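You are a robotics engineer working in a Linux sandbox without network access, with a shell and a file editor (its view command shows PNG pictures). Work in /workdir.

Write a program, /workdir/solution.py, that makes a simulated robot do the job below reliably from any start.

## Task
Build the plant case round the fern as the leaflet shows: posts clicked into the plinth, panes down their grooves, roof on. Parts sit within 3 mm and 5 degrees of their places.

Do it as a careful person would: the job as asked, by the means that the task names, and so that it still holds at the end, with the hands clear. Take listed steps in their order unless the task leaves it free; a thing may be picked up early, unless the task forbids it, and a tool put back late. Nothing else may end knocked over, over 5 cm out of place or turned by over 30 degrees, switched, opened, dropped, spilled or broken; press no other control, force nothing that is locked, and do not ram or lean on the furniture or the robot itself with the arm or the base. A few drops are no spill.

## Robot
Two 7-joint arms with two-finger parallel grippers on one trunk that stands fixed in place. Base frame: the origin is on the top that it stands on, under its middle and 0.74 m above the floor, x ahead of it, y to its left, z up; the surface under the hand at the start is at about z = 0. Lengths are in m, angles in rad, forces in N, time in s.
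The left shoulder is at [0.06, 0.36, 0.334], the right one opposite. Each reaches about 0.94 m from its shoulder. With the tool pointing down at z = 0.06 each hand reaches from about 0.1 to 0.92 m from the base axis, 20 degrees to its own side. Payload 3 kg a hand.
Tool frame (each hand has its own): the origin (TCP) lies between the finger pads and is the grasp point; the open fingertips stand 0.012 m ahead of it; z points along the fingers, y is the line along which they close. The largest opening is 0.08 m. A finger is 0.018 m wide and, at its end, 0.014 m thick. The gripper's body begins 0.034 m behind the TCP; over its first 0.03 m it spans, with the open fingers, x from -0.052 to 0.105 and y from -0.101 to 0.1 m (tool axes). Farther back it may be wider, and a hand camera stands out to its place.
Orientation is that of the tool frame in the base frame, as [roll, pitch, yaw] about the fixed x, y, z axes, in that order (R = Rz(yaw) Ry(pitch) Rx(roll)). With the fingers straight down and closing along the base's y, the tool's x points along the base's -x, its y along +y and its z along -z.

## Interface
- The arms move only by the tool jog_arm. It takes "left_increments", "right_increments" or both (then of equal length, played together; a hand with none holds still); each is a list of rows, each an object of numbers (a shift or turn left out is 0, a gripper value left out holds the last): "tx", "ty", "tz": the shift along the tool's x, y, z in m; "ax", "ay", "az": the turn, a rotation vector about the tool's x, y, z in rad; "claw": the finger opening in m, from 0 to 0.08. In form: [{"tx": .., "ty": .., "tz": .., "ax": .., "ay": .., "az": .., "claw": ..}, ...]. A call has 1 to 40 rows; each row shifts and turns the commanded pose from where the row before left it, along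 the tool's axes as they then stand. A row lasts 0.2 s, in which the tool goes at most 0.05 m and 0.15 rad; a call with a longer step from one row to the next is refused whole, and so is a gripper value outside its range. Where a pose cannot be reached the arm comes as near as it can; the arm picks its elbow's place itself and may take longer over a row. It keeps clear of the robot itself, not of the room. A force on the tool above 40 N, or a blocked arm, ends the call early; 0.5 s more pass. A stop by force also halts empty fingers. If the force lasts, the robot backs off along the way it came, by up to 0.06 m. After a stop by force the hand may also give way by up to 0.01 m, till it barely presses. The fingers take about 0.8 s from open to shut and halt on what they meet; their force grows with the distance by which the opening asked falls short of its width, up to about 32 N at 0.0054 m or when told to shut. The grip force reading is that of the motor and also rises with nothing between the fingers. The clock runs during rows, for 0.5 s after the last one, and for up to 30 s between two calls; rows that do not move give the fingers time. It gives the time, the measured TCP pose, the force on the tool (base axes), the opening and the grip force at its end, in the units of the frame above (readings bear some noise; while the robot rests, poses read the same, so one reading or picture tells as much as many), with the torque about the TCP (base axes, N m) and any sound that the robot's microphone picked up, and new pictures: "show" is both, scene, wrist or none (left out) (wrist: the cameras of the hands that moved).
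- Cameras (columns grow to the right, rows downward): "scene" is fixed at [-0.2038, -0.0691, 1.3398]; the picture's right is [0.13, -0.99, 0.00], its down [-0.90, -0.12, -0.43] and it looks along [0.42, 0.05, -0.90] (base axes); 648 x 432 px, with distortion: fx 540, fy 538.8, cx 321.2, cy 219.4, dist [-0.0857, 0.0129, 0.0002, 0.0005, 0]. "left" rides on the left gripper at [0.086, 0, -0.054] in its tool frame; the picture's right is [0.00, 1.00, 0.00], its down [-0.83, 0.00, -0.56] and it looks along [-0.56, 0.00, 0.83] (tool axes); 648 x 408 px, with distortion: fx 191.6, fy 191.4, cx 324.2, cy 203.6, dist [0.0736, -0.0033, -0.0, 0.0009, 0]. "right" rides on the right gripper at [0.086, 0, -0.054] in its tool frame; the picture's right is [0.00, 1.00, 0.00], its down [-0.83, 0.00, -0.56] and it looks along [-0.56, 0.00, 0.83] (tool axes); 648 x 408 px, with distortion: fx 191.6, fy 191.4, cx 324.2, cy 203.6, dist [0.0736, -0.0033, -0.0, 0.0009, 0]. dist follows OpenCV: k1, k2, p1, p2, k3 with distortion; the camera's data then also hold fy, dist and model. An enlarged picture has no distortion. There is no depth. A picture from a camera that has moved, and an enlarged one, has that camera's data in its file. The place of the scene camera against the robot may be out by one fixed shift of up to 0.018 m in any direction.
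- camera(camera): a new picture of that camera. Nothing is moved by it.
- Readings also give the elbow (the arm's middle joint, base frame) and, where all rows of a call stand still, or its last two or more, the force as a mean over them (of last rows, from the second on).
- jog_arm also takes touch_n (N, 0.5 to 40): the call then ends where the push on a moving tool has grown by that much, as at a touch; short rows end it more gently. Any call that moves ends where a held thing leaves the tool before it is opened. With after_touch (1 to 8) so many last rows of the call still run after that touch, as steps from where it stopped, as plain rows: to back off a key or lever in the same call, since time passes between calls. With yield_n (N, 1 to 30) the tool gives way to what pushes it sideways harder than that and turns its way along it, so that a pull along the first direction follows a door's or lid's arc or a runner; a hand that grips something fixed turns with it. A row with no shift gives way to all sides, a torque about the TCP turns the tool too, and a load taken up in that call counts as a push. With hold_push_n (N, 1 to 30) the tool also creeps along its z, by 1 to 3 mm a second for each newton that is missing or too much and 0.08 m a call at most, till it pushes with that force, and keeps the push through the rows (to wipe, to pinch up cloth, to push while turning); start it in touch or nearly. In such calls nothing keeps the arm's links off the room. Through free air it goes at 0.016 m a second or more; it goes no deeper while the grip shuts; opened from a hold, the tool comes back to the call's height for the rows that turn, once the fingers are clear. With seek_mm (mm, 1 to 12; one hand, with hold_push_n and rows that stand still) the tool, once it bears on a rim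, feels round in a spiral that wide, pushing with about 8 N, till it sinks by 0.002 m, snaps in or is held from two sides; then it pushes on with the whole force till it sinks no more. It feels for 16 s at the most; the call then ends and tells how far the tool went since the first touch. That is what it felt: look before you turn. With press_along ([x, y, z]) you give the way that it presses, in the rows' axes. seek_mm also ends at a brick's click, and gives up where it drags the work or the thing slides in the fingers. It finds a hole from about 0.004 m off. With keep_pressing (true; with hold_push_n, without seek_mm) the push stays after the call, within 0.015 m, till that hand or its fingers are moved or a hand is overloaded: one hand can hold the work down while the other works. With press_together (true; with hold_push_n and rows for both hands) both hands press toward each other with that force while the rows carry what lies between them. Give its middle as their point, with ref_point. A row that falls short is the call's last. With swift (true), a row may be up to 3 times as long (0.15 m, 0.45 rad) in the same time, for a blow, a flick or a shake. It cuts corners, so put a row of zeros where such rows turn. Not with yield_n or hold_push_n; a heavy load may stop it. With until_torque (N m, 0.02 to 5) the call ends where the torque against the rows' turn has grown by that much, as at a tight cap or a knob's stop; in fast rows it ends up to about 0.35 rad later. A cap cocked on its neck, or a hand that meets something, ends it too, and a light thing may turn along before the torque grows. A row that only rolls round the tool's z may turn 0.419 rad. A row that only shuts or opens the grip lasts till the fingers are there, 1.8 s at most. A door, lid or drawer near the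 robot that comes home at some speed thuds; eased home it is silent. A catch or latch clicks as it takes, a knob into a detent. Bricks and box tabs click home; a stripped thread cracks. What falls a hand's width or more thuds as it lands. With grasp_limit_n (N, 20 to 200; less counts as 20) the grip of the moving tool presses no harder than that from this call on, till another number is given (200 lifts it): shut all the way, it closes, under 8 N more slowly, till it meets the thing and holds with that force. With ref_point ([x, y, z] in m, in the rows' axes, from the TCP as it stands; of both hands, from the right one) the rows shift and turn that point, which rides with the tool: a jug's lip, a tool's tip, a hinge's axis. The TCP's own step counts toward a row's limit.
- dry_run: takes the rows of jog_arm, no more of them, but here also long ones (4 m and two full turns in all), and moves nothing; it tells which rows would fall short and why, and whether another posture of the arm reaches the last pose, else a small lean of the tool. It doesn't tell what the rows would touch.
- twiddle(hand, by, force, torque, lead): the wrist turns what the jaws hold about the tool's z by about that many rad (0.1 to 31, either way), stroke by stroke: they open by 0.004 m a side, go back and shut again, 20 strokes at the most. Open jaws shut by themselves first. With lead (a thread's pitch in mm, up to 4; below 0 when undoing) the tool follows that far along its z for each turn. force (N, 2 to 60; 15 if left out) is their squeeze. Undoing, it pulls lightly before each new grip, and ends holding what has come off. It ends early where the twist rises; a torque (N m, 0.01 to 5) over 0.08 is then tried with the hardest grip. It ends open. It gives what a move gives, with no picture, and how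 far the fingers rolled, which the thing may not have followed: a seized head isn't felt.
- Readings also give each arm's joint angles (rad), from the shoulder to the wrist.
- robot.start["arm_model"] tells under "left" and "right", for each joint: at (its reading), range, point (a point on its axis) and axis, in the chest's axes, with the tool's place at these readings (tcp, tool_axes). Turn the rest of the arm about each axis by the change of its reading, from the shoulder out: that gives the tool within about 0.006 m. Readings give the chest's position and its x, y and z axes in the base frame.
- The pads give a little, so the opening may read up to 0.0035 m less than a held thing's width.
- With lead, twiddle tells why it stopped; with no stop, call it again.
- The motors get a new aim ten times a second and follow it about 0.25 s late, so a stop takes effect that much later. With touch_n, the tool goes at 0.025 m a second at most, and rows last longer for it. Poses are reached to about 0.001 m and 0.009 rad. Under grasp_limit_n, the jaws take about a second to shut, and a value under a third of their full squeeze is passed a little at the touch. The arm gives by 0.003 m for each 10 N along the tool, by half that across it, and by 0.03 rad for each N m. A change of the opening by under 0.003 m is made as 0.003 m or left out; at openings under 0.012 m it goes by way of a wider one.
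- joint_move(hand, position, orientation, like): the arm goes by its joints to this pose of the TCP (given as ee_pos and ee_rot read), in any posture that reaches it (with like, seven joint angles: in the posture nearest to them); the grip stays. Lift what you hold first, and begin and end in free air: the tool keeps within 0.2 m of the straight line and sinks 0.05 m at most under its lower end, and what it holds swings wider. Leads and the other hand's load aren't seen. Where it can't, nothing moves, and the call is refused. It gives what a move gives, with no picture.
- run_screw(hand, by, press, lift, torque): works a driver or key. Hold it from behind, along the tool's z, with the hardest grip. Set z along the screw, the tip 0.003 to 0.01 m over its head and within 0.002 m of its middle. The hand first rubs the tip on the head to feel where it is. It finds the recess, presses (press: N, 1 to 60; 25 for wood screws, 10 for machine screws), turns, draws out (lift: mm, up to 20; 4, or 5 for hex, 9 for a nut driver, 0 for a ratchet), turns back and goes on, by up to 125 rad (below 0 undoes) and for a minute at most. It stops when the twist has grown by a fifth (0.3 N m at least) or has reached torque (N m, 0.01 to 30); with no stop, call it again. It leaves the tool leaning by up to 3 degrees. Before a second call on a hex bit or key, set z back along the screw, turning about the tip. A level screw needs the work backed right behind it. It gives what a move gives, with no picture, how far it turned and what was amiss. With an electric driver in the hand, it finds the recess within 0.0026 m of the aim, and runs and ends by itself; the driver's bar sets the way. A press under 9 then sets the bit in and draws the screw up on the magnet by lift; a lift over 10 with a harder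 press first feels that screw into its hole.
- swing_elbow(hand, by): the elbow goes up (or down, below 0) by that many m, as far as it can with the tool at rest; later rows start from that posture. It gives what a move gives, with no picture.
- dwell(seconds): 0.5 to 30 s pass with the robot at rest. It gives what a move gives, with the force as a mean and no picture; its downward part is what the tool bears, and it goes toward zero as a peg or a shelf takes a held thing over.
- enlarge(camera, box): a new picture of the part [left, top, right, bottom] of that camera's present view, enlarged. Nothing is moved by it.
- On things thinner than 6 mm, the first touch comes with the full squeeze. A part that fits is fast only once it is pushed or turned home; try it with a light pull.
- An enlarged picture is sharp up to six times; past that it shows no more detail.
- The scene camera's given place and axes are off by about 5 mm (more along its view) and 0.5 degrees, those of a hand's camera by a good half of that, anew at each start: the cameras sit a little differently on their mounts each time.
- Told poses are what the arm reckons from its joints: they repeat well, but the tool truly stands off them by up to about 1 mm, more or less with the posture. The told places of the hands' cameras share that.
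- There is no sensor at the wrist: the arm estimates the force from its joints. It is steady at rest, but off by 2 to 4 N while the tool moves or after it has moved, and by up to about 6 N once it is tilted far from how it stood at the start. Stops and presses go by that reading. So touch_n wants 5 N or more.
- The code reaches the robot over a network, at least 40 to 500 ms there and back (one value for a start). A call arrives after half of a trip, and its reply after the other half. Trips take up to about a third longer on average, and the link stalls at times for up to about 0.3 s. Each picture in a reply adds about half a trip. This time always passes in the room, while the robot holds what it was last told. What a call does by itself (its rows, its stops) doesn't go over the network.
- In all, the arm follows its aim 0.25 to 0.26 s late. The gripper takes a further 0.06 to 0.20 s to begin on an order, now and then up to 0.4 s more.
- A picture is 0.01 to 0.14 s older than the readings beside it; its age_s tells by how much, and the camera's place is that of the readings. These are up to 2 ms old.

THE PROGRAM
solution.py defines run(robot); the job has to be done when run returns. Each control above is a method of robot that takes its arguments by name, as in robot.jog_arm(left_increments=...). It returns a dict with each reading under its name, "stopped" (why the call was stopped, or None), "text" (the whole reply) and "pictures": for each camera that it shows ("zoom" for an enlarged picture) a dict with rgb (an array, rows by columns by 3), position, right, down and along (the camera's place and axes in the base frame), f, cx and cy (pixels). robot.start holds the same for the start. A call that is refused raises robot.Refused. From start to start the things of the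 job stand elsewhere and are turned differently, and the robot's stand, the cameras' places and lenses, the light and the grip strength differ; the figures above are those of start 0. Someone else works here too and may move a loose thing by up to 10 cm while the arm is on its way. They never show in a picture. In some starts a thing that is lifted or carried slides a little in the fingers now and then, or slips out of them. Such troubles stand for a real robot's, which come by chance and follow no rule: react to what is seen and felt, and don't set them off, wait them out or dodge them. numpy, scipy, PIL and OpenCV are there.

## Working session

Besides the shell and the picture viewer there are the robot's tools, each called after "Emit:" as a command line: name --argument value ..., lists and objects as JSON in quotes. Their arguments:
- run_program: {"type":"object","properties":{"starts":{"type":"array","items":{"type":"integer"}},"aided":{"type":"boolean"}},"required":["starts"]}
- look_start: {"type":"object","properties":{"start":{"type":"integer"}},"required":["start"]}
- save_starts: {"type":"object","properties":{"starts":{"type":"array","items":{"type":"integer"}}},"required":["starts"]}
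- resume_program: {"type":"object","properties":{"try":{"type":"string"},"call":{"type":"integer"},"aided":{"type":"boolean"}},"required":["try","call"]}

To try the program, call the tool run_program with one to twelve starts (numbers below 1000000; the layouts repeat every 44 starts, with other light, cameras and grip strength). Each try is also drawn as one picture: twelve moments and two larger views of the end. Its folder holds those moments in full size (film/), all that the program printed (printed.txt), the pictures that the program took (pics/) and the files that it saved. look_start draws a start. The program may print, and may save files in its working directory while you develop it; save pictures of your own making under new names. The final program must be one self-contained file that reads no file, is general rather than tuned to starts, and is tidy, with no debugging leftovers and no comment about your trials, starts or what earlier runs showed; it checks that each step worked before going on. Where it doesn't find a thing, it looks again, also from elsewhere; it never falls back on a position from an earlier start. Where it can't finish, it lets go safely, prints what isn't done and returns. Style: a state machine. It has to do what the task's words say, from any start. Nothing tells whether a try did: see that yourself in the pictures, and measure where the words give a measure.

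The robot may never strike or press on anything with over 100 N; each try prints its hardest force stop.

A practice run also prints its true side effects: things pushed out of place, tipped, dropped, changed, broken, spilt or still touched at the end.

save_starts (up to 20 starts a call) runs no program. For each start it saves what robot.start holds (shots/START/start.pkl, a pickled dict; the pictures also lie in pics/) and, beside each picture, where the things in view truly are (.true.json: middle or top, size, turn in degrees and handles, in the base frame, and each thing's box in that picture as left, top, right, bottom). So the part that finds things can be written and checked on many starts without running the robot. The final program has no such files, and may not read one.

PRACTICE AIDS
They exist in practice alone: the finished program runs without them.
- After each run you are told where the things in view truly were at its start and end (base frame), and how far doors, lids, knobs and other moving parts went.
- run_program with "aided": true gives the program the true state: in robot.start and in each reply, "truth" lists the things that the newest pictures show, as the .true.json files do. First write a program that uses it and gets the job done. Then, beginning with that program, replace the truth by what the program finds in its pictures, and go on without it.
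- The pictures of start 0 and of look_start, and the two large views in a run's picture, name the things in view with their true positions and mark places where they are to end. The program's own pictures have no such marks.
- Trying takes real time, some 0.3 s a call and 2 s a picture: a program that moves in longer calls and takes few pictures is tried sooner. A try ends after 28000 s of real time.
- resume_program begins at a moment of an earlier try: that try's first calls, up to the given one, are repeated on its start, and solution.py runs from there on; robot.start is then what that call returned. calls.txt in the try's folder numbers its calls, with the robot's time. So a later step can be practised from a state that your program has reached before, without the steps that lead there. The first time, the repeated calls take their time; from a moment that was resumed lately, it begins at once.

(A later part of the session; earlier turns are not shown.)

```bash
cd /workdir && cat dev/m4_job.py | sed -n 420,730p
```

```text
            part.origin = part.pose
        part.held, self.misses = True, 0
        self.fast = self.slipped = self.surveyed = False
        part.pose = part.taken = shifted(inverse(self.grip.pose), (inverse(arm.aim) @ tool)[:3, 3])
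        part.play = np.multiply(self.grip.play or kind.play, [0.001] * 3 + [DEG] * 3)
        arm.load = np.c_[carry(part.pose, kind.balls), np.full(len(kind.balls), BALL)]
        for part.seat in self.open_seats(kind):
            if kind is POST and gap(self.over_seat(0), part.origin)[0] < 0.005:
                return self.click
        if not arm.lift(LIFT, 0.0125) or not self.holds():
            raise Trouble("the %s did not come up" % kind.name)
        return self.carry_over

    def way_down(self, pose):
        return best_way(self.arm, self.part.kind, inverse(self.part.pose), [pose], self.obstacles(), LIFT, tries=48)

    def put_down(self, way):
        """Sets the held part down by touch, and lets go of it."""
        arm, part = self.arm, self.part
        if np.isinf(way.cost):
            raise Trouble("there is no place to put the %s down" % part.kind.name)
        self.go(arm, way.posture, self.obstacles())
        arm.lift(0.02 - LIFT, 0.005, touch_n=10)
        arm.lift((way.pose - arm.pose @ part.pose)[2, 3] - 0.012, 0.004, touch_n=5)
        self.let_go()
        self.loose.append(part)
        self.bed_down(part)

    def lay_aside(self):
        """Lays the part down in such a way that it can be taken anew with a better grip."""
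        kind = self.part.kind
        self.tried.clear()
        ways = {Part(kind, pose): self.way_down(pose) for pose in self.asides(kind)}
        places = sorted((place for place in ways if np.isfinite(ways[place].cost)), key=lambda place: ways[place].cost)
        plan = places and self.plan_seating(kind, places)
        if not plan:
            return self.again("there is no place to lay the %s aside" % kind.name, self.lay_aside)
        self.put_down(ways[plan[1]])
        return self.again("the %s is laid aside for a new grip" % kind.name, self.approach)

    def regrip(self):
        """Stands a pane that has shifted on its lower edge, loosens the fingers, and moves them along it to the right place."""
        arm, part, kind = self.arm, self.part, self.part.kind
        self.rise_or_sink((0.08, 0.04), 0.01, 10)
        reach = kind.balls * [1 + 0.05 / kind.size[0], 1, 1]
        part.pose = part.taken
        arm.load[:, :3] = carry(part.pose, reach - UP * 0.02)
        places = self.free_places(kind, frame(), reach, self.grip)
        way = best_way(arm, kind, self.grip.pose, places, self.obstacles(), 0.09, tries=32)
        if np.isinf(way.cost):
            raise Trouble("there is no place to stand the %s" % kind.name)
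        self.go(arm, way.posture, self.obstacles())
        tool = way.pose @ self.grip.pose
        if not any(arm.move(shifted(tool, UP * 0.006), 0.005, touch_n=force) for force in (8, 14, 20)):
            raise Trouble("the %s does not stand on its edge" % kind.name)
        part.pose, part.held, arm.load = way.pose, False, NO_LOAD
        arm.grip(0.013)
        for slides in (np.arange(-0.056, 0.057, 0.008), np.arange(-0.024, 0.025, 0.008), [0]):
            arm.move(shifted(part.pose @ self.grip.pose, UP * 0.015), 0.005)
            found = Part(kind, part.pose)
            found.locate([self.look(arm, part.surroundings)], [part.pose @ frame(EX * slide) for slide in slides], scales=(0.6,))
            TRACE('regrip', found)
            part.pose = part.pose @ frame(EX * (inverse(part.pose) @ found.pose)[0, 3])
        return self.take

    # ------------------------------------------------------------ seating a part

    def carry_over(self):
        """Carries the part to above a seat, and sees how it now sits in the hand. The far seats come first."""
        if not self.seating:
            return self.lay_aside
        arm, part, kind, seats = self.arm, self.part, self.part.kind, self.open_seats(self.part.kind)
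        poses = [self.plinth.pose @ seat for seat in seats]
        nearness = [-3 * np.linalg.norm(pose[:2, 3] - arm.chain.points[0, :2]) for pose in poses]
        way = best_way(arm, kind, inverse(part.pose), poses, self.obstacles(), kind.rise, nearness, tries=64, room=-0.001)
        if np.isinf(way.cost):
            raise Trouble("the %s cannot be brought to a seat" % kind.name)
        part.seat = seats[way.index]
        try:
            self.go(arm, way.posture, self.obstacles())
        except NoWay as trouble:
            self.get_clear()
            return self.again(str(trouble), self.carry_over)
        behind = [UP * rise - 0.09 * arm.ahead for rise in (0, 0.06, 0.12)]
        self.case_views = self.look_aslant(behind, self.case_corners()) if kind is FERN else []     # it hides the plinth
        self.measure_both(0.003, closely=False)
        return self.line_up

    def measure_both(self, spread, closely=True):
        """Measures the case and the held part in the same pictures."""
        arm, part, kind = self.arm, self.part, self.part.kind
        if not self.holds():
            raise Trouble("the %s is no longer in the hand" % kind.name)
        views = [self.look(arm, np.vstack([self.case_corners(), carry(arm.pose @ part.pose, kind.corners)]))]
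        part.locate_in_hand(views[0])
        if closely and kind not in (FERN, ROOF):
            ends = [(side * kind.size[0], 0, 0) for side in (-1, 1)]
            ends = np.array([carry(pose, ends) for pose in (self.over_seat(kind.depth), arm.pose @ part.pose)])
            near = ends[:, np.argmax(ends[0] @ arm.pose[:3, 0])]
            views.append(self.look(arm, np.vstack([near + 0.015 * way for way in np.vstack([np.eye(3), -np.eye(3)])])))
        case = self.plinth
        for scale in (1, 0.4):
            case = self.case(spread * scale, case.pose)
            part.doubt = part.play * scale * (0.6 if kind.slips else 0.6 + 0.4 * min(self.misses, 5))
            FIT(Fit(self.case_views + views, [case, part]).run())
        arm.load[:, :3] = carry(part.pose, kind.balls)
        TRACE('both', case, part)
        if case.support > (0.28 if closely else 0.2):
            self.plinth.pose = case.pose
        elif case.seen > 5 and not self.surveyed:
            raise Trouble("the case is not where it was seen")

    def over_seat(self, height):
        """The pose of the held part at this height over its seat."""
        seat = shifted(self.plinth.pose @ self.part.seat, UP * height)
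        return nearest_turn(self.part.kind, seat, self.arm.pose @ self.part.pose)

    def height(self):
        """How far the held part is from sitting home."""
        return (self.arm.pose @ self.part.pose - self.over_seat(0))[2, 3]

    def vantage(self):
        """The pose near the seat's mouth in which the held part is measured against it."""
        back, above = self.part.kind.vantage
        return shifted(self.over_seat(self.part.kind.depth + above), -back * self.arm.ahead)

    def line_up(self):
        """Brings the part near its seat's mouth, by sight."""
        arm, part = self.arm, self.part
        for _ in range(4):
            if part.kind in PANES and (part.support < 0.36 or self.misses > 3):
                return self.again("the %s has shifted in the fingers" % part.kind.name, self.regrip)
            if arm.room_along([self.vantage() @ inverse(part.pose)], self.obstacles(), NO_LOAD) < TIGHT:
                raise Trouble("there is no room to line the %s up" % part.kind.name)
            if not arm.steer(part.pose, self.vantage()):
                return self.after_touch()
            self.measure_both(0.001)
            distance, angle = gap(arm.pose @ part.pose, self.vantage())
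            if distance < 0.003 and angle < 1.2 * DEG and (part.kind not in PANES or part.support > 0.36):
                break
        return self.enter

    def after_touch(self):
        """A post that touches early may have slid down in the fingers and be in its socket all the same."""
        may_be_in = self.part.kind is POST and self.height() < POST.depth + MOST_SLIDE
        return self.click if may_be_in else self.back_out

    def enter(self):
        """Feels whether the part goes into its seat's mouth; after a miss it is tried a little to one side."""
        arm, part, kind = self.arm, self.part, self.part.kind
        aside = 0.001 * np.array(FEELS[self.misses % len(FEELS)]) @ [arm.ahead, np.cross(UP, arm.ahead)]
        target = shifted(self.over_seat(kind.depth + HOVER), aside)
        if not arm.steer(part.pose, target):
            return self.after_touch()
        arm.settle(part.pose, target)
        TRACE('hover', part, (arm.pose @ part.pose - target)[:3, 3] * 1000)
        arm.lift(max(kind.depth - 0.01, -0.004) - self.height(), 0.002, touch_n=6)
        TRACE('entered', kind.depth - self.height())
        if not self.holds():
            return self.release
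        if kind is POST:
            on_rim = self.height() > kind.depth - 0.0035 and self.misses % 3 != 2
            return self.back_out if on_rim else self.click
        if kind in PANES:
            part.locate_in_hand(self.look(arm, carry(arm.pose @ part.pose, kind.corners)))
            TRACE('in mouth', part)
            if gap(arm.pose @ part.pose, self.over_seat(0))[1] > 2.5 * DEG:
                return self.back_out
        return self.lower if self.height() < kind.depth - 0.0035 else self.back_out

    def lower(self):
        """Lets the part down till it bears on its seat. Rubbing on the way may pass for a touch, so it pushes on."""
        arm, kind = self.arm, self.part.kind
        for _ in range(4):
            if self.height() > 0.008 and self.holds():
                arm.lift(0.005 - self.height(), 0.005, touch_n=12)
        for _ in range(2):
            if self.height() > 0.002 and self.holds():
                arm.lift(-min(self.height(), 0.01) - 0.004, 0.002, touch_n=7)
        TRACE('lowered', self.height())
        home = self.height() < (0.03 if kind in PANES else kind.depth / 2)
        return self.release if home or not self.holds() else self.back_out

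    def click(self):
        """Presses the post till it snaps in. If it does not, the height at which it stands tells how far it has slid."""
        arm, part = self.arm, self.part
        for force in (18, 26, 32):
            if self.fast or not self.holds():
                return self.release
            if arm.lift(-0.016, 0.002, touch_n=force):
                return self.back_out
        TRACE('pressed', self.height())
        if self.height() > POST.depth + 0.003:
            part.pose = part.taken = part.taken @ frame(UP * (POST.depth - self.height()))
        return self.back_out

    def draw_up(self, height):
        """Lifts the held part with a light pull, and tells whether it came. The first stop may be a false one."""
        goal = shifted(self.arm.aim, UP * height)
        return any(self.arm.move(goal, height / 8, touch_n=force) for force in (6, 8))

    def back_out(self):
        """Draws the part up for a new try. One that is fast is let go and looked at; so is the fern, which hides its foot."""
        kind = self.part.kind
        self.misses += 1
        if self.fast or (kind is FERN and self.misses > 2):
            return self.release
        rise = max(0.004, kind.depth + kind.vantage[1] - 0.005 - self.height())
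        self.fast = not (self.draw_up(0.008) and self.draw_up(rise))
        if self.fast:
            return self.release
        if self.misses % 6 == 0:
            raise Trouble("the %s does not go in" % kind.name)
        return self.line_up

    def let_go(self):
        arm, part = self.arm, self.part
        part.pose, part.held, arm.load = arm.pose @ part.pose, False, NO_LOAD
        arm.grip(part.kind.opening)
        arm.move(standoff(arm.aim), 0.02)

    def release(self):
        self.let_go()
        return self.check

    def check(self):
        """Looks whether the part sits in its seat."""
        arm, part, kind = self.arm, self.part, self.part.kind
        part.pose = nearest_turn(kind, self.plinth.pose @ part.seat, part.pose)
        views = [self.look(arm, np.vstack([self.case_corners(), carry(part.pose, kind.corners)])),
                 self.look(arm, carry(part.pose, kind.corners))]
        for scale in (1, 0.4):
            case = self.case(0.002 * scale)
            part.doubt = scale * doubt(0.001, 0.002, 1 if kind in (FERN, ROOF) else 0.4, 0 if kind is FERN else 0.7)
            FIT(Fit(views, [case, part]).run())
            self.plinth.pose = case.pose
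        seat = nearest_turn(kind, case.pose @ part.seat, part.pose)
        distance, angle = gap(part.pose, seat)
        TRACE('check', case, part, inverse(seat) @ part.pose)
        self.part = None
        if part.support < 0.3:
            raise Trouble("the %s is not to be seen in its seat" % kind.name)
        if self.fast if kind is POST else distance < 0.003 and angle < 2.5 * DEG:
            self.built.append(part)
            self.tried.clear()
            self.troubles = 0
            return self.approach
        self.loose.append(part)
        return self.again("the %s does not sit well" % kind.name, self.approach)

    # ------------------------------------------------------------ trouble and the end

    def rise_or_sink(self, heights, step, touch):
        """Moves the hand up or down by the first of the heights for which it has room."""
        arm, blocks = self.arm, self.obstacles(self.part)
        room = min(0.0, arm.room_along([arm.pose], blocks, NO_LOAD)) + TIGHT
        for height in heights:
            if arm.room_along([shifted(arm.pose, UP * height)], blocks, NO_LOAD) > room:
                return arm.lift(height, step, touch_n=touch)

    def get_clear(self):
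        """Eases down what has slipped and still hangs in the fingers, opens them, and draws the hand up."""
        arm, part = self.arm, self.part
        if part and not self.holds():
            if part.held and arm.opening > 0.6 * self.grip.width:
                self.rise_or_sink((-0.16, -0.12, -0.08, -0.06, -0.04, -0.02), 0.005, 5)
            part.held, arm.load = False, NO_LOAD
            arm.grip(max(arm.opening, part.kind.opening))
        left = (0.42 if self.holds() else 0.34) - arm.pose[2, 3]
        self.rise_or_sink([height for height in (left, 0.1, 0.05) if 0 < height <= left], 0.02, 12)

    def recover(self):
        if self.holds() and self.fast:
            return self.release
        if self.arm:
            self.get_clear()
            if self.arm.pose[2, 3] < 0.3:
                self.arm.travel(PARKED, self.obstacles())
        return self.survey

    def give_up(self):
        """Puts a held part back where it was taken from, and draws the hands away."""
        print("not done:", ", ".join(kind.name for kind in KINDS for _ in self.open_seats(kind)))
        if self.arm:
            with suppress(Trouble, self.robot.Refused):
                if self.holds() and self.fast:
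                    self.let_go()
                self.get_clear()
                if self.holds():
                    self.put_down(self.way_down(self.part.origin))
            with suppress(Trouble, self.robot.Refused):
                if self.holds():
                    self.arm.lift(-self.arm.pose[2, 3], 0.01, touch_n=8)
                    self.let_go()
                self.arm.travel(PARKED, self.obstacles())

    def finish(self):
        self.arm.travel(PARKED, self.obstacles())
        print("the case is built")


def run(robot):
    Job(robot).run()
```

```bash
cd /workdir && cat dev/m3_parts.py dev/m0_head.py
```

```text
# ---------------------------------------------------------------- the parts

@dataclass(eq=False)
class Grip:
    pose: np.ndarray    # of the tool, in the part's frame
    width: float        # of what the fingers hold
    cost: float = 0.0
    squeeze: float = 200
    skew: float = 0.0   # the hand comes turned by this much, and the closing fingers turn the part
    play: tuple = None  # if it is not the usual one for the part

    @property
    def open_pose(self):
        return self.pose @ upright((0, 0, 0), self.skew * DEG)


@dataclass(eq=False)
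class Kind:
    """A kind of part. Its frame has the origin under its middle and z along its height."""
    name: str
    shape: Shape
    tiers: list         # boxes that cover it, the widest first: half length, half width, height
    period: int         # degrees about z after which it is the same again
    marks: np.ndarray
    rests: list         # the ways in which it may stand
    least_merit: float  # of its colours' score times its edges' support, seen from afar
    grips: list
    opening: float      # of the fingers round it
    seats: list         # in the plinth's frame
    depth: float        # how far it sinks into a seat
    rise: float         # how far over a seat it is brought at first
    vantage: tuple = (0.0, 0.006)       # how far back from a seat's mouth, and how far over it, both are seen well
    play: tuple = (2, 0.4, 2, 0.7, 3, 0.7)      # doubt of how it sits in the fingers: mm and degrees, in the tool's axes
    slips: list = ()            # the swings (degrees) and slides between the pads that the hand's camera can tell apart
    falls: list = ()            # the ways in which it may lie after a fall
    spare_grips: list = ()      # grips with which it can only be laid aside

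    @property
    def size(self):
        return np.max(self.tiers, 0)

    @property
    def corners(self):
        x, y, z = self.size
        return np.array(list(product((-x, x), (-y, y), (0, z))))

    @property
    def balls(self):
        """Middles of balls of BALL radius that fill it."""
        halves = np.maximum(self.size * [1, 1, 0.5] - 0.01, 0)
        spans = [np.linspace(-half, half, 1 + int(np.ceil(half / 0.014))) for half in halves]
        return np.array(list(product(*spans))) + UP * self.size[2] / 2


BALL = 0.016
LYING = turn(EY * 90 * DEG)
FERN = Kind(
    "fern", fern_shape(), [(0.0275, 0.0275, 0.051), (0.0245, 0.0245, 0.101)], 15, FERN_MARKS,
    rests=[frame(UP * 0.004), frame(UP * PLINTH_TOP)] + turned(frame(UP * 0.028, LYING), 360, 15), least_merit=0.09,
    grips=[Grip(hand_down(UP * 0.042, 0, tilt * DEG), 0.0542, cost, 20) for tilt, cost in ((65, 0.0), (61, 1.5), (72, 2.0))]
    + [Grip(hand_down(UP * height, 0, tilt * DEG), 0.049, 12, 20)
       for height, tilt in ((0.076, 0), (0.081, 22), (0.083, 42))],
    opening=0.074, seats=[frame(UP * PLINTH_TOP)], depth=0.0076, rise=0.05, play=(0.03, 0.01, 0.03, 0.01, 0.05, 0.01),
    spare_grips=[Grip(hand_down(UP * height, 0, tilt * DEG) @ upright(-EZ * back, roll), width, cost)
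                 for height, tilt, back, width, cost in ((0.042, 100, 0, 0.0542, 0), (0.02, 100, 0, 0.0495, 1),
                                                         (0.02, 128, 0, 0.0495, 1), (0.042, 90, 0.007, 0.0542, 3))
                 for roll in (0, np.pi)])


def lying_grip(height, tilt, cost, skew=0.0, spare=0.002):
    """A grip on a lying post that keeps the fingertips off the bench."""
    back = 0.012 * abs(np.sin(tilt * DEG)) + 0.009 * abs(np.cos(tilt * DEG)) - 0.009 + spare
    pose = hand_down([np.sign(tilt) * back, 0, height], 0, tilt * DEG)
    return Grip(pose, 0.018, cost, skew=skew, play=(0.25, 0.6, 0.25, 0.8, 0.1, 0.8))


FLAT_GRIP = lying_grip(0.126, -45, 8)
POST = Kind(
    "post", post_shape(), [(0.009, 0.009, POST_HEIGHT)], 90, POST_MARKS, rests=[frame(UP * 0.01)], least_merit=0.2,
    grips=[Grip(hand_down(UP * height, 0, tilt * DEG), 0.018, cost) for height, tilt, cost in (
        (0.122, 0, 0.5), (0.122, 20, 0), (0.124, 40, 0.5), (0.135, 25, 3), (0.135, 45, 3.5), (0.124, -25, 4))]
    + [FLAT_GRIP, lying_grip(0.11, -52, 9)],
    opening=0.04, seats=[frame([*SOCKET * corner, PLINTH_TOP - PEG_HEIGHT]) for corner in CORNERS], depth=PEG_HEIGHT, rise=0.17,
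    play=(0.25, 0.6, 0.25, 0.8, 1.3, 0.8),
    falls=[rest for height in (0.012, 0.025) for rest in turned(frame([-0.08, 0, height], LYING), 180, 4)],
    spare_grips=[lying_grip(height, tilt, 30 * abs(height - 0.08) + abs(skew) / 8 + 300 * spare, skew, spare)
                 for spare, skew, height, tilt in product((0.002, 0.008), (0, -28, 28), (0.08, 0.125, 0.028), (-90, 90))])
LONG_PANE, SHORT_PANE = (Kind(
    name, pane_shape(half), [(half, 0.004, PANE_HEIGHT)], 180, pane_marks(half),
    rests=turned(frame(UP * BOARD), 180, 5), least_merit=0.15,
    grips=[Grip(hand_down([0.0545 - half, 0, 0.107]), 0.004)],      # under the rail, where the camera sees the pane's end
    opening=0.024, seats=[upright((side * x, side * y, PLINTH_TOP), yaw) for side in (1, -1)],
    depth=POST_HEIGHT - PEG_HEIGHT, rise=0.18, vantage=(0.009, 0.015), slips=[(swing, 0) for swing in range(-32, 33, 8)])
    for name, half, x, y, yaw in (("long pane", 0.0745, 0, SOCKET[1], 0), ("short pane", 0.0545, SOCKET[0], 0, 90 * DEG)))
ROOF = Kind(
    "roof", roof_shape(), [(0.094 - 0.0125 * k, 0.074 - 0.014 * k, 0.018 + 0.008 * k) for k in range(5)] + [(0.012, 0.012, 0.076)],
    180, ROOF_MARKS,
    rests=turned(frame(UP * BOARD), 180, 4), least_merit=0.15,
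    grips=[Grip(hand_down(UP * 0.065, yaw * DEG), 0.022, cost)      # the camera best sees past its long side
           for yaw, cost in ((90, 0), (50, 6), (130, 6), (0, 8))],
    opening=0.05, seats=[frame(UP * POST_HEIGHT)], depth=0.007, rise=0.052, vantage=(0.035, 0.015),
    slips=[(0, 0), (-7, 0), (7, 0), (0, 0.006), (0, 0.012)], falls=turned(frame(UP * 0.154), 180, 4))
PANES = (LONG_PANE, SHORT_PANE)
RACKS = {POST: ((0.03, 0.03), 0.027), **dict.fromkeys(PANES, ((0.042, 0.015), 0.037))}      # half sizes, height
BOARD_HALF = (0.16, 0.15)
BOARD_BEYOND = {(POST,): 0.105, PANES: -0.0365}     # how far a board's middle lies beyond the middle of the row on it
KINDS = [FERN, POST, LONG_PANE, SHORT_PANE, ROOF]       # in the leaflet's order


def room_taken(kind, pose, margin=0.0):
    """Upright blocks that cover a part."""
    level = upright(pose[:3, 3] * [1, 1, 0], np.arctan2(*pose[1::-1, np.argmin(np.abs(pose[2, ::2])) * 2]))
    blocks = []
    for x, y, z in kind.tiers:
        corners = carry(inverse(level) @ pose, list(product((-x, x), (-y, y), (0, z))))
        low, high = corners.min(0), corners.max(0)
        blocks.append(block(level @ frame((low + high) / 2), (high - low)[:2] / 2, high[2], radius=margin))
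    return blocks


def board_under(row, beyond):
    """The board that carries a row of parts, as a block without top or bottom."""
    middles = np.array([part.middle for part in row])
    along = np.linalg.svd(middles - middles.mean(0))[2][0]
    yaw = wrap(np.arctan2(along[1], along[0]), 90 * DEG)
    return block(upright(middles.mean(0), yaw) @ frame(EX * beyond), BOARD_HALF, 1, -1)


def doubt(across, up, lean, spin):
    return np.array([across, across, up, lean * DEG, lean * DEG, spin * DEG])


def nearest_turn(kind, pose, like):
    """Of the poses in which the part looks as it does at this one, the one that is nearest to another."""
    twist = yaw_of(inverse(pose) @ like)
    return pose @ upright((0, 0, 0), twist if kind is FERN else twist - wrap(twist, kind.period * DEG))


def standoff(tool):
    """From where the hand comes to a grip, and where it goes from it: from the side if it lies that flat."""
    return tool @ frame(-EZ * 0.06) if lean_of(tool) < 125 * DEG else shifted(tool, UP * 0.07)


@dataclass
class Way:
    """How the hand gets to a part at a pose, and away with it; or back the other way."""
    cost: float
    index: int = 0              # which of the poses it serves
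    pose: np.ndarray = None     # of the part, turned as the grip needs it
    posture: np.ndarray = None  # where the way begins


LIFT = 0.05     # a part is drawn up this far from where it was taken


def hand_fits(tool, opening, blocks):
    """Whether the hand has room at a pose, with its fingers closing about level and not pointing up."""
    balls = hand_balls(opening)
    free = block_distance(carry(tool, balls[:, :3]), blocks) - balls[:, 3]
    return tool[2, 2] < 0.1 and abs(tool[2, 1]) < 0.55 and free.min() > -0.002


def best_way(arm, kind, grip, poses, blocks, rise=None, extra=None, **how):
    """The cheapest way for an arm to take a part from one of the poses or, from a rise above it, to put it there."""
    options = [(k, pose @ upright((0, 0, 0), yaw * DEG)) for k, pose in enumerate(poses) for yaw in range(0, 360, kind.period)]
    options = [(k, pose) for k, pose in options if hand_fits(pose @ grip, kind.opening, blocks)]
    if not options:
        return Way(np.inf)
    ways = [[shifted(pose @ grip, UP * (rise or LIFT)), pose @ grip, standoff(pose @ grip)] for _, pose in options]
    costs, postures = arm.postures([way[::-1] for way in ways] if rise else ways, blocks, kind.opening, NO_LOAD, **how)
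    costs += [10 * abs(way[1][2, 1]) + (extra[k] if extra else 0) for way, (k, _) in zip(ways, options)]
    best = np.argmin(costs)
    return Way(costs[best], *options[best], postures[best])


class Part(Body):
    def __init__(self, kind, pose):
        super().__init__(kind.shape, pose)
        self.kind, self.seat, self.origin = kind, None, pose
        self.flat = False       # it lies with its whole length on a level surface
        self.taken = None       # its pose in the hand, by the grip and by what was felt since
        self.play = None        # the doubt of that

    @property
    def middle(self):
        return carry(self.pose, UP * self.kind.size[2] / 2)

    @property
    def lies(self):
        return lean_of(self.pose) > 30 * DEG

    @property
    def surroundings(self):
        return carry(self.pose, self.kind.corners * [1.2, 1.2, 1 + 0.3 * self.lies] - UP * 0.015 * self.lies)

    def has_room_for(self, grip, blocks):
        return any(hand_fits(self.pose @ upright((0, 0, 0), yaw * DEG) @ grip.open_pose, self.kind.opening, blocks)
                   for yaw in range(0, 360, self.kind.period))

    def square_up(self):
        """A lying post has two faces upright, and one that lies flat is level."""
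        axis = unit(self.pose[:3, 2] * [1, 1, not self.flat])
        side = unit(np.cross(UP, axis))
        pose = frame(self.middle - axis * POST_HEIGHT / 2, np.c_[np.cross(side, axis), side, axis])
        self.pose = nearest_turn(POST, pose, self.pose)

    def guesses(self):
        """The poses in which it would look much the same from afar."""
        if self.kind is not POST or self.lies:
            return [self.pose]
        return [self.pose @ upright((0, 0, 0), twist * DEG) for twist in (0, -30, 30)]

    def locate(self, views, guesses, others=(), scales=(1, 0.4)):
        """Fits the loose part to the views, from the best of the guesses."""
        kind = self.kind
        if self.lies:
            spread = doubt(0.004, 0.002, 0.3, 5) if self.flat else doubt(0.004, 0.004, 6, 5)
        elif kind in (FERN, ROOF):
            spread = doubt(0.004, 0.004, 1.5, 0 if kind is FERN else 5)
        else:
            spread = doubt(0.004, 0.0015, 0.7, 10 if kind is POST else 5)
        bodies = [Body(kind.shape, guess) for guess in guesses]
        for body, scale in product(bodies, scales):
            body.doubt = scale * spread
            FIT(Fit(views, [body], others).run())
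        best = max(bodies, key=lambda body: body.support)
        self.pose, self.support = nearest_turn(kind, best.pose, self.pose), best.support
        if kind is POST and self.lies:
            ends = [self.pose, self.pose @ frame(UP * (POST_HEIGHT + PEG_HEIGHT), turn(EY * np.pi))]
            self.pose = max(ends, key=lambda pose: self.peg_evidence(views, pose))

    def peg_evidence(self, views, pose):
        """Only its peg tells one end of a post from the other."""
        peg = Body(peg_shape(), pose, doubt(0.0003, 0.0003, 0.3, 0.3))
        peg.shape.edges = peg.shape.edges[peg.shape.edges[..., 2].min(1) < 0.001]
        Fit(views, [peg], [Body(self.shape, pose)]).run()
        return peg.seen * (peg.support - 0.2)

    def locate_in_hand(self, view):
        """Fits the held part to a view. Between the pads it may have slid down or swung, but no more than that."""
        if not self.kind.slips:
            self.pose = self.taken
            return
        change = self.pose @ inverse(self.taken)
        guesses = [frame(change[:3, 3] * [1, 0, 1], turn(EY * turn_of(change[:3, :3])[1])) @ self.taken]
        guesses += [frame(rotation=turn(EY * swing * DEG)) @ self.taken @ frame(-UP * slide) for swing, slide in self.kind.slips]
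        bodies = [Body(self.shape, guess, self.play, held=True) for guess in guesses]
        for body in bodies:
            Fit([view], [body]).run()
        bodies[0].support += 0.02
        self.pose = max(bodies, key=lambda body: body.support).pose
"""Builds the plant case round the fern: fern, four posts, long panes, short panes, roof."""
from collections import Counter, deque
from contextlib import suppress
from dataclasses import dataclass
from functools import lru_cache
from itertools import islice, product

import cv2
import numpy as np
from scipy.sparse.csgraph import dijkstra
from scipy.spatial.transform import Rotation

UP = np.array([0.0, 0.0, 1.0])
EX, EY, EZ = np.eye(3)
DEG = np.pi / 180


class Trouble(Exception):
    """A step did not work; the state machine looks again and tries anew."""


class NoWay(Trouble):
    """An arm has no free way to a posture; it has touched nothing."""


# ---------------------------------------------------------------- frames

def turn(vector):
    return Rotation.from_rotvec(vector).as_matrix()


def turn_of(matrix):
    return Rotation.from_matrix(matrix).as_rotvec()


def frame(position=(0, 0, 0), rotation=np.eye(3)):
    out = np.eye(4)
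    out[:3, :3], out[:3, 3] = rotation, position
    return out


def upright(position, yaw=0.0):
    return frame(position, turn(UP * yaw))


def shifted(pose, by):
    return frame(pose[:3, 3] + by, pose[:3, :3])


def carry(pose, points):
    return np.asarray(points) @ pose[:3, :3].T + pose[:3, 3]


def inverse(pose):
    return frame(-pose[:3, :3].T @ pose[:3, 3], pose[:3, :3].T)


def between(a, b, share):
    spin = turn_of(b[:3, :3] @ a[:3, :3].T)
    return frame(a[:3, 3] + share * (b[:3, 3] - a[:3, 3]), turn(spin * share) @ a[:3, :3])


def gap(a, b):
    """Distance and angle between two poses."""
    return np.linalg.norm(a[:3, 3] - b[:3, 3]), np.linalg.norm(turn_of(a[:3, :3] @ b[:3, :3].T))


def yaw_of(pose):
    return np.arctan2(pose[1, 0], pose[0, 0])


def lean_of(pose):
    return np.arccos(np.clip(pose[2, 2], -1, 1))


def unit(vector):
    return vector / np.linalg.norm(vector, axis=-1, keepdims=True)


def wrap(angle, period=2 * np.pi):
    return (angle + period / 2) % period - period / 2


def hand_down(position, yaw=0.0, tilt=0.0):
    """Fingers down, closing along y turned by yaw; a tilt lifts the camera's side."""
    return frame(position, turn(UP * yaw) @ np.diag([-1.0, 1.0, -1.0]) @ turn(EY * tilt))
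```

```bash
cd /workdir && cat dev/m1_motion.py
```

```text
# ---------------------------------------------------------------- kinematics and planning

SIDE_LIMIT = 0.68       # the arms keep within this of the middle, on either side
JOINT_MARGIN = np.array([0.06, 0.06, 0.06, 0.03, 0.06, 0.06, 0.06])
HOME = np.array([0.0, -0.5, 0.0, 2.3, 0.0, 1.3, 0.0])
PARKED = np.array([0.0, -0.7, 0.0, 1.7, 0.0, 1.5, 0.0])
NO_LOAD = np.zeros((0, 4))
BOARD = 0.009
MOST_SLIDE = 0.028      # a held part may hang lower than it was taken by this much


def block(pose, half, top, bottom=0.0, radius=0.0):
    """An upright obstacle: a rectangle, rounded by a radius, between two heights."""
    return [pose[0, 3], pose[1, 3], yaw_of(pose), half[0], half[1], radius, bottom, top]


CAMERA_MAST = [block(frame(), (0.09, 0.035), 0.13, radius=0.02),
               block(frame([-0.06, 0, 0]), (0.04, 0.015), 0.4, radius=0.02),
               block(frame([-0.13, 0, 0]), (0.06, 0.015), 1.0, radius=0.02),
               block(frame(), (0.2, 0.15), 1.4, 1.0)]
ROUND_MAST = block(frame(), (0.09, 0.035), 0.3, radius=0.08)       # the robot may refuse to go so near
BEHIND = block(frame([-0.45, 0, 0]), (0.3, 1.0), 0.36)      # no camera sees there, so no hand goes there


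def block_distance(points, blocks):
    """Distance of points (..., 3) from the nearest of the blocks."""
    x, y, yaw, half_x, half_y, radius, bottom, top = np.array(blocks).T
    dx, dy, z = points[..., :1] - x, points[..., 1:2] - y, points[..., 2:]
    along = np.abs(dx * np.cos(yaw) + dy * np.sin(yaw)) - half_x
    across = np.abs(dy * np.cos(yaw) - dx * np.sin(yaw)) - half_y
    side = np.hypot(np.maximum(along, 0), np.maximum(across, 0)) - radius
    height = np.maximum(z - top, bottom - z)
    inside = np.minimum(np.maximum(side + np.minimum(np.maximum(along, across), 0), height), 0)
    return (np.hypot(np.maximum(side, 0), np.maximum(height, 0)) + inside).min(-1)


def hand_balls(opening):
    """Balls (x, y, z, radius) in the tool frame that cover the gripper; the first four are the fingers."""
    balls = [(0, side * (opening / 2 + out), z, radius) for out, z, radius in ((0.006, 0.003, 0.01), (0.015, -0.02, 0.014))
             for side in (-1, 1)]
    balls += [(0, y, z, 0.025) for y in np.linspace(-0.08, 0.08, 7) for z in (-0.056, -0.09, -0.125)]
    balls += [(x, y, -0.042, 0.009) for x in (-0.012, 0.012) for y in np.linspace(-0.094, 0.094, 11)]
    balls += [(0.086, 0, -0.06, 0.022), (0.05, 0, -0.08, 0.014), (-0.037, 0, -0.072, 0.025), (0, 0, -0.145, 0.048)]
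    return np.array(balls)


HAND_OUTLINE = np.array([(0, -0.08, -0.09, 0.065), (0, 0, -0.09, 0.065), (0, 0.08, -0.09, 0.065), (0.086, 0, -0.06, 0.062)])


class Chain:
    """Kinematics of one arm, for many postures at once."""

    def __init__(self, start, hand):
        model = start["arm_model"][hand]
        chest = frame(start["chest position"], np.array(start["chest axes"]).T)
        self.zero = np.array(model["at"])
        self.low, self.high = np.array(model["range"]).T + [JOINT_MARGIN, -JOINT_MARGIN]
        self.points = carry(chest, model["point"])
        self.axes = unit(np.array(model["axis"]) @ chest[:3, :3].T)
        self.tool = frame(carry(chest, model["tcp"]), turn(turn_of(chest[:3, :3] @ np.array(model["tool_axes"]).T)))
        self.skew = np.array([np.cross(np.eye(3), axis) for axis in self.axes])
        shoulder, _, upper, elbow, wrist, _, flange = self.points
        forearm = self.axes[4] * np.sign(self.axes[4] @ (wrist - elbow))
        balls = [(2, shoulder + share * (upper - shoulder), 0.065) for share in (0.55, 0.8)]
        balls += [(2, elbow + side * 0.05 * self.axes[3], 0.07) for side in (-1, 1)]
        balls += [(4, wrist - back * forearm, 0.065) for back in (0.36, 0.28, 0.2)]
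        balls += [(4, wrist - back * forearm + side * 0.06 * self.axes[5], 0.055)
                  for back in (0.12, 0.0) for side in (-1, 1)]
        balls += [(5, wrist, 0.06)] + [(5, flange - back * self.tool[:3, 2], 0.045) for back in (0.02, 0.08, 0.135)]
        self.ball_link, self.ball_at, self.ball_radius = (np.array(column) for column in zip(*balls))
        self.column = block(frame(shoulder), (0, 0), shoulder[2] + 0.07, radius=0.101)

    def links(self, q):
        """How each link is turned and shifted against the model's own posture."""
        rot, shift = np.eye(3)[None], np.zeros((1, 3))
        rots, shifts = [], []
        for k, skew in enumerate(self.skew):
            angle = (q[:, k] - self.zero[k])[:, None, None]
            joint = np.eye(3) + np.sin(angle) * skew + (1 - np.cos(angle)) * (skew @ skew)
            shift = shift + (rot @ (self.points[k] - joint @ self.points[k])[..., None])[..., 0]
            rot = rot @ joint
            rots.append(rot)
            shifts.append(shift)
        return np.stack(rots, 1), np.stack(shifts, 1)

    def forward(self, q):
        """Tool poses and Jacobians."""
        rots, shifts = self.links(q)
        poses = np.tile(np.eye(4), (len(q), 1, 1))
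        poses[:, :3, :3] = rots[:, 6] @ self.tool[:3, :3]
        poses[:, :3, 3] = rots[:, 6] @ self.tool[:3, 3] + shifts[:, 6]
        axes = (rots @ self.axes[..., None])[..., 0]
        levers = poses[:, None, :3, 3] - (rots @ self.points[..., None])[..., 0] - shifts
        return poses, np.concatenate([np.cross(axes, levers), axes], 2).transpose(0, 2, 1)

    def pose(self, q):
        return self.forward(q[None])[0][0]

    def solve(self, q, goals, rounds, bounded=True):
        """Least joint motion from q to the goals: the postures, and which of them got there."""
        q = q.copy()
        for _ in range(rounds + 1):
            poses, jacobian = self.forward(q)
            error = np.hstack([goals[..., :3, 3] - poses[:, :3, 3],
                               turn_of(goals[..., :3, :3] @ poses[:, :3, :3].transpose(0, 2, 1))])
            step = self.least_step(jacobian, error)
            if bounded:
                free = ~(((q <= self.low) & (step < 0)) | ((q >= self.high) & (step > 0)))
                step = self.least_step(jacobian * free[:, None], error)
            q += step / np.maximum(1, np.abs(step).max(1, keepdims=True) / 0.5)
            if bounded:
                q = np.clip(q, self.low, self.high)
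        return q, np.linalg.norm(error, axis=1) < 1e-3

    @staticmethod
    def least_step(jacobian, error):
        transposed = jacobian.transpose(0, 2, 1)
        return (transposed @ np.linalg.solve(jacobian @ transposed + 1e-4 * np.eye(6), error[..., None]))[..., 0]

    def balls(self, q, on_tool):
        """Middles (postures, balls, 3) and radii of the arm's balls, then of those on the tool."""
        link = np.r_[self.ball_link, np.full(len(on_tool), 6)]
        at = np.vstack([self.ball_at, carry(self.tool, on_tool[:, :3])])
        rots, shifts = self.links(q)
        return (rots[:, link] @ at[..., None])[..., 0] + shifts[:, link], np.r_[self.ball_radius, on_tool[:, 3]]

    def untwisted(self, q):
        """The shoulder holds the upper arm in the same place in two ways: takes the one that is twisted less."""
        mirrored = q * [1, -1, 1, 1, 1, 1, 1]
        mirrored[:, [0, 2]] = wrap(q[:, [0, 2]] + np.pi)
        return np.where(np.abs(q[:, [0, 2]]).sum(1, keepdims=True) > np.pi, np.clip(mirrored, self.low, self.high), q)

    def slack(self, q):
        return np.minimum(q - self.low, self.high - q)


class Arm:
    """One arm: its readings, its planned ways through the room, and its grip."""

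    def __init__(self, job, hand):
        self.job, self.hand = job, hand
        self.chain = Chain(job.reply, hand)
        self.aim = self.pose            # the commanded pose
        self.mount = np.eye(4)          # how the camera truly sits, against its told place
        self.load = NO_LOAD
        self.trail = deque([self.posture], 8)       # postures that it has lately gone through
        self.random = np.random.default_rng(0)

    @property
    def pose(self):
        reply = self.job.reply
        return frame(reply[self.hand + "_ee_pos"], Rotation.from_euler("xyz", reply[self.hand + "_ee_rot"]).as_matrix())

    @property
    def ahead(self):
        """The level direction toward the hand's camera."""
        return unit(self.pose[:3, 0] * [1, 1, 0])

    @property
    def posture(self):
        return np.array(self.job.reply[self.hand + "_joint angles"])

    @property
    def opening(self):
        return self.job.reply[self.hand + "_opening"]

    def clearance(self, q, blocks, opening=None, load=None, their_posture=None):
        """For each posture, the least free space round the arm, the hand and what it holds."""
        other, links = self.job.other(self), len(self.chain.ball_link)
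        tool = np.vstack([hand_balls(self.opening if opening is None else opening), self.load if load is None else load])
        at, radius = self.chain.balls(q, tool)
        floor = np.full(len(radius), BOARD)
        floor[links:links + 4] = -0.003
        free = np.minimum(block_distance(at, blocks + [other.chain.column]), at[..., 2] - floor)
        free = np.minimum(free, SIDE_LIMIT - np.abs(at[..., 1] - 0.04))
        free[:, 7:] = np.minimum(free[:, 7:], block_distance(at[:, 7:], [self.chain.column]))
        free -= radius
        free[:, :links] -= 0.01
        their_posture = other.posture if their_posture is None else their_posture
        their_at, their_radius = other.chain.balls(their_posture[None], np.vstack([HAND_OUTLINE, other.load[::7]]))
        coarse = np.r_[np.arange(links), links + np.array([0, 5, 14, 23, 47]), len(radius) - 1]
        apart = np.linalg.norm(at[:, coarse, None] - their_at, axis=-1) - radius[coarse, None] - their_radius
        folded = np.linalg.norm(at[:, coarse[11:], None] - at[:, None, :2], axis=-1) - radius[coarse[11:], None] - radius[:2]
        return np.minimum(free.min(1), np.minimum(apart.min((1, 2)) - 0.03, folded.min((1, 2))))

    def room_along(self, poses, blocks, load=None):
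        """The least free space round the arm while the tool moves straight through these poses."""
        postures = [self.posture]
        for a, b in zip([self.pose] + poses, poses):
            for share in (0.25, 0.5, 0.75, 1.0):
                q, good = self.chain.solve(postures[-1][None], between(a, b, share)[None], 5, bounded=False)
                if not good[0] or self.chain.slack(q).min() < -0.025:
                    return -1.0
                postures.append(q[0])
        return self.clearance(np.array(postures[1:]), blocks, load=load).min()

    def postures(self, ways, blocks, opening=None, load=None, near=None, tries=24, room=0.002):
        """For each way (tool poses joined by straight moves): the cost and the best posture at its last pose."""
        count = len(ways)
        seeds = HOME + self.random.normal(size=(count, tries, 7)) * [0.6, 0.4, 0.8, 0.3, 1.0, 0.4, 1.5]
        near = self.posture if near is None else near
        seeds[:, 0] = near
        owner = np.repeat(np.arange(count), tries)
        starts = np.array([way[0] for way in ways])[owner]
        q = self.chain.solve(np.clip(seeds.reshape(-1, 7), self.chain.low, self.chain.high), starts, 26)[0]
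        q, good = self.chain.solve(self.chain.untwisted(q), starts, 3)
        q, owner = q[good], owner[good]
        strain, free = np.zeros(len(q)), np.ones(len(q))
        stages = [(0, 0.0)] + [(leg, share) for leg in range(1, len(ways[0])) for share in (0.25, 0.5, 0.75, 1.0)]
        for leg, share in stages:
            if not len(q):
                break
            if leg:
                goals = np.array([between(way[leg - 1], way[leg], share) for way in ways])
                q, good = self.chain.solve(q, goals[owner], 3, bounded=False)
                free[~good] = -1
            slack = self.chain.slack(q)
            strain = np.maximum(strain, (np.maximum(0, 1 - slack / [0.4, 0.3, 0.4, 0.15, 0.4, 0.3, 0.4]) ** 2).sum(1))
            free = np.minimum(free, self.clearance(q, blocks, opening, load, PARKED))
            keep = (free > room) & (slack.min(1) > -0.005)
            q, owner, strain, free = q[keep], owner[keep], strain[keep], free[keep]
        twist = np.linalg.norm((q - HOME)[:, [0, 2, 4]], axis=1)
        cost = (1.5 * strain + 3 * np.maximum(0, 1 - free / 0.025) ** 2 + 0.15 * np.linalg.norm(q - near, axis=1)
                + 0.3 * twist + 4 * np.clip(twist - 1.6, 0, 1))
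        costs, best = np.full(count, np.inf), np.zeros((count, 7))
        for k in np.argsort(-cost):
            costs[owner[k]], best[owner[k]] = cost[k], q[k]
        return costs, best

    def choose(self, ways, blocks, extra=0.0, **how):
        """The cheapest of the ways: its index and the posture at its last pose."""
        for tries in (24, 96):
            costs, best = self.postures(ways, blocks, tries=tries, **how)
            k = int(np.argmin(costs + extra))
            if np.isfinite(costs[k]):
                return k, best[k]
        raise NoWay("the %s arm has no free posture for this" % self.hand)

    def vias(self, ends, count, blocks, room):
        """Free postures to go by: some above either end and above the way it came, the others round the line between the ends."""
        near = np.vstack([np.repeat(ends, count // 4, 0), np.repeat(self.trail, count // 45, 0)])
        raised = self.chain.forward(near)[0]
        rise = self.random.uniform(0.02, 0.25, (len(near), 1))
        raised[:, :3, 3] += rise * (UP + self.random.normal(size=(len(near), 3)) * [0.35, 0.35, 0])
        spread = self.random.uniform(0.1, 0.7, (count, 1))
        vias = ends[0] + self.random.uniform(0.1, 0.9, (count, 1)) * (ends[1] - ends[0])
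        vias += (self.random.normal(size=vias.shape) + [0, -0.7, 0, -0.7, 0, 0.3, 0]) * spread
        vias = np.clip(np.vstack([self.chain.solve(near, raised, 8)[0], vias, self.trail]), self.chain.low, self.chain.high)
        return vias[self.clearance(vias, blocks) > 0.75 * room]

    def route(self, goal, blocks):
        """Postures to go through, straight in the joints, that keep the arm and its load clear."""
        nodes = np.array([self.posture, goal])
        for count, room in ((0, 0.02), (90, 0.02), (240, 0.02), (240, 0.01)):
            nodes = np.vstack([nodes, self.vias(nodes[:2], count, blocks, room)]) if count else nodes
            needs = np.minimum(self.clearance(nodes, blocks) - 0.003, room)

            @lru_cache(None)
            def free(a, b):
                share = np.linspace(0, 1, int(np.abs(nodes[b] - nodes[a]).max() / 0.04) + 6)
                need = np.minimum(room, np.minimum(needs[a] + 5 * room * share, needs[b] + 5 * room * (1 - share)))
                return all((self.clearance(nodes[a] + share[some, None] * (nodes[b] - nodes[a]), blocks) > need[some]).all()
                           for some in (slice(2, None, 5), slice(None)))

            lengths = np.linalg.norm(nodes[:, None] - nodes, axis=2) + 0.3
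            for _ in range(1 + 3 * count):
                onward, path = dijkstra(lengths, indices=1, return_predecessors=True)[1], [0]
                while path[-1] != 1:
                    path.append(onward[path[-1]])
                blocked = [leg for leg in zip(path, path[1:]) if not free(*leg)]
                if not blocked:
                    return nodes[path[1:]]
                for a, b in blocked:
                    lengths[a, b] = lengths[b, a] = 1e3
        raise NoWay("the %s arm has no free way" % self.hand)

    def travel(self, goal, blocks):
        """Goes to a posture along a checked route, in pieces in which the tool keeps near a straight line."""
        for end in self.route(goal, blocks):
            start = self.posture
            pieces = 1
            while not self.nearly_straight(start, end, pieces):
                pieces += 1
            for k in range(1, pieces + 1):
                self.swing(start + (end - start) * k / pieces)
            self.trail.append(end)

    def swing(self, q):
        """One joint move. A refused one is made in halves, and a short one in rows."""
        start, pose = self.posture, self.chain.pose(q)
        try:
            stopped = self.job.call("joint_move", hand=self.hand, position=pose[:3, 3].tolist(), like=q.tolist(),
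                                    orientation=Rotation.from_matrix(pose[:3, :3]).as_euler("xyz").tolist())["stopped"]
            self.aim = pose
        except self.job.robot.Refused:
            if np.abs(q - start).max() < 0.35:
                stopped = not self.move(pose)
            else:
                self.swing((start + q) / 2)
                if np.abs(q - self.posture).max() < 0.9 * np.abs(q - start).max():
                    return self.swing(q)
                stopped = True
        if stopped or gap(self.pose, pose)[0] > 0.01:
            self.aim = self.pose
            raise (Trouble if self.job.reply["stopped"] else NoWay)("the %s arm was stopped on its way" % self.hand)

    def nearly_straight(self, start, end, pieces):
        share = np.linspace(0, 1, 2 * pieces + 1)[:, None]
        path = self.chain.forward(start + share * (end - start))[0][:, :3, 3]
        bulge = path[1::2] - (path[:-1:2] + path[2::2]) / 2
        return np.linalg.norm(bulge, axis=1).max() < 0.12 and bulge[:, 2].min() > -0.03

    def jog(self, rows, **how):
        return self.job.call("jog_arm", **{self.hand + "_increments": rows}, **how)

    def move(self, goal, step=0.03, **how):
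        """Moves the tool straight to a pose; tells whether it got there."""
        start = self.aim
        distance, angle = gap(start, goal)
        count = int(min(40, max(1, np.ceil(distance / step), np.ceil(angle / 0.12))))
        rows = []
        for k in range(count):
            change = inverse(between(start, goal, k / count)) @ between(start, goal, (k + 1) / count)
            values = np.r_[change[:3, 3], turn_of(change[:3, :3])].round(6)
            rows.append(dict(zip(("tx", "ty", "tz", "ax", "ay", "az"), values.tolist())))
        self.aim = goal
        stopped = self.jog(rows, **how)["stopped"]
        if stopped:
            line = goal[:3, 3] - start[:3, 3]
            self.aim = between(start, goal, (self.pose - start)[:3, 3] @ line / max(line @ line, 1e-8))
        distance, angle = gap(self.pose, self.aim)
        if distance > 0.006 or angle > 0.05:
            self.aim = self.pose
            return False
        return not stopped

    def lift(self, height, step=0.02, **how):
        return self.move(shifted(self.aim, UP * height), step, **how)

    def steer(self, held, target):
        """Brings a pose that rides with the tool to above a target, and slowly down; tells whether it met nothing."""
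        above = target[:3, 3] + UP * np.clip((self.pose @ held - target)[2, 3], 0, MOST_SLIDE)
        spin = target[:3, :3] @ (self.pose @ held)[:3, :3].T
        if np.linalg.norm(turn_of(spin)) < 0.007:       # the joints stick, so tiny turns are left out
            spin = np.eye(3)
        return (self.move(frame(above, spin @ (self.aim @ held)[:3, :3]) @ inverse(held), 0.02, touch_n=12)
                and self.move(frame(target[:3, 3] - self.pose[:3, :3] @ held[:3, 3], self.aim[:3, :3]), 0.003, touch_n=10))

    def settle(self, held, target):
        """The arm stands a little off its aim: shifts the aim till the readings show the pose over the target."""
        for _ in range(3):
            miss = (target - self.pose @ held)[:3, 3] * [1, 1, 0]
            if np.linalg.norm(miss) > 0.0003:
                self.move(shifted(self.aim, np.clip(miss, -0.002, 0.002)))

    def grip(self, opening, squeeze=200):
        self.jog([{"claw": float(opening)}], grasp_limit_n=squeeze)
        return self.opening
```

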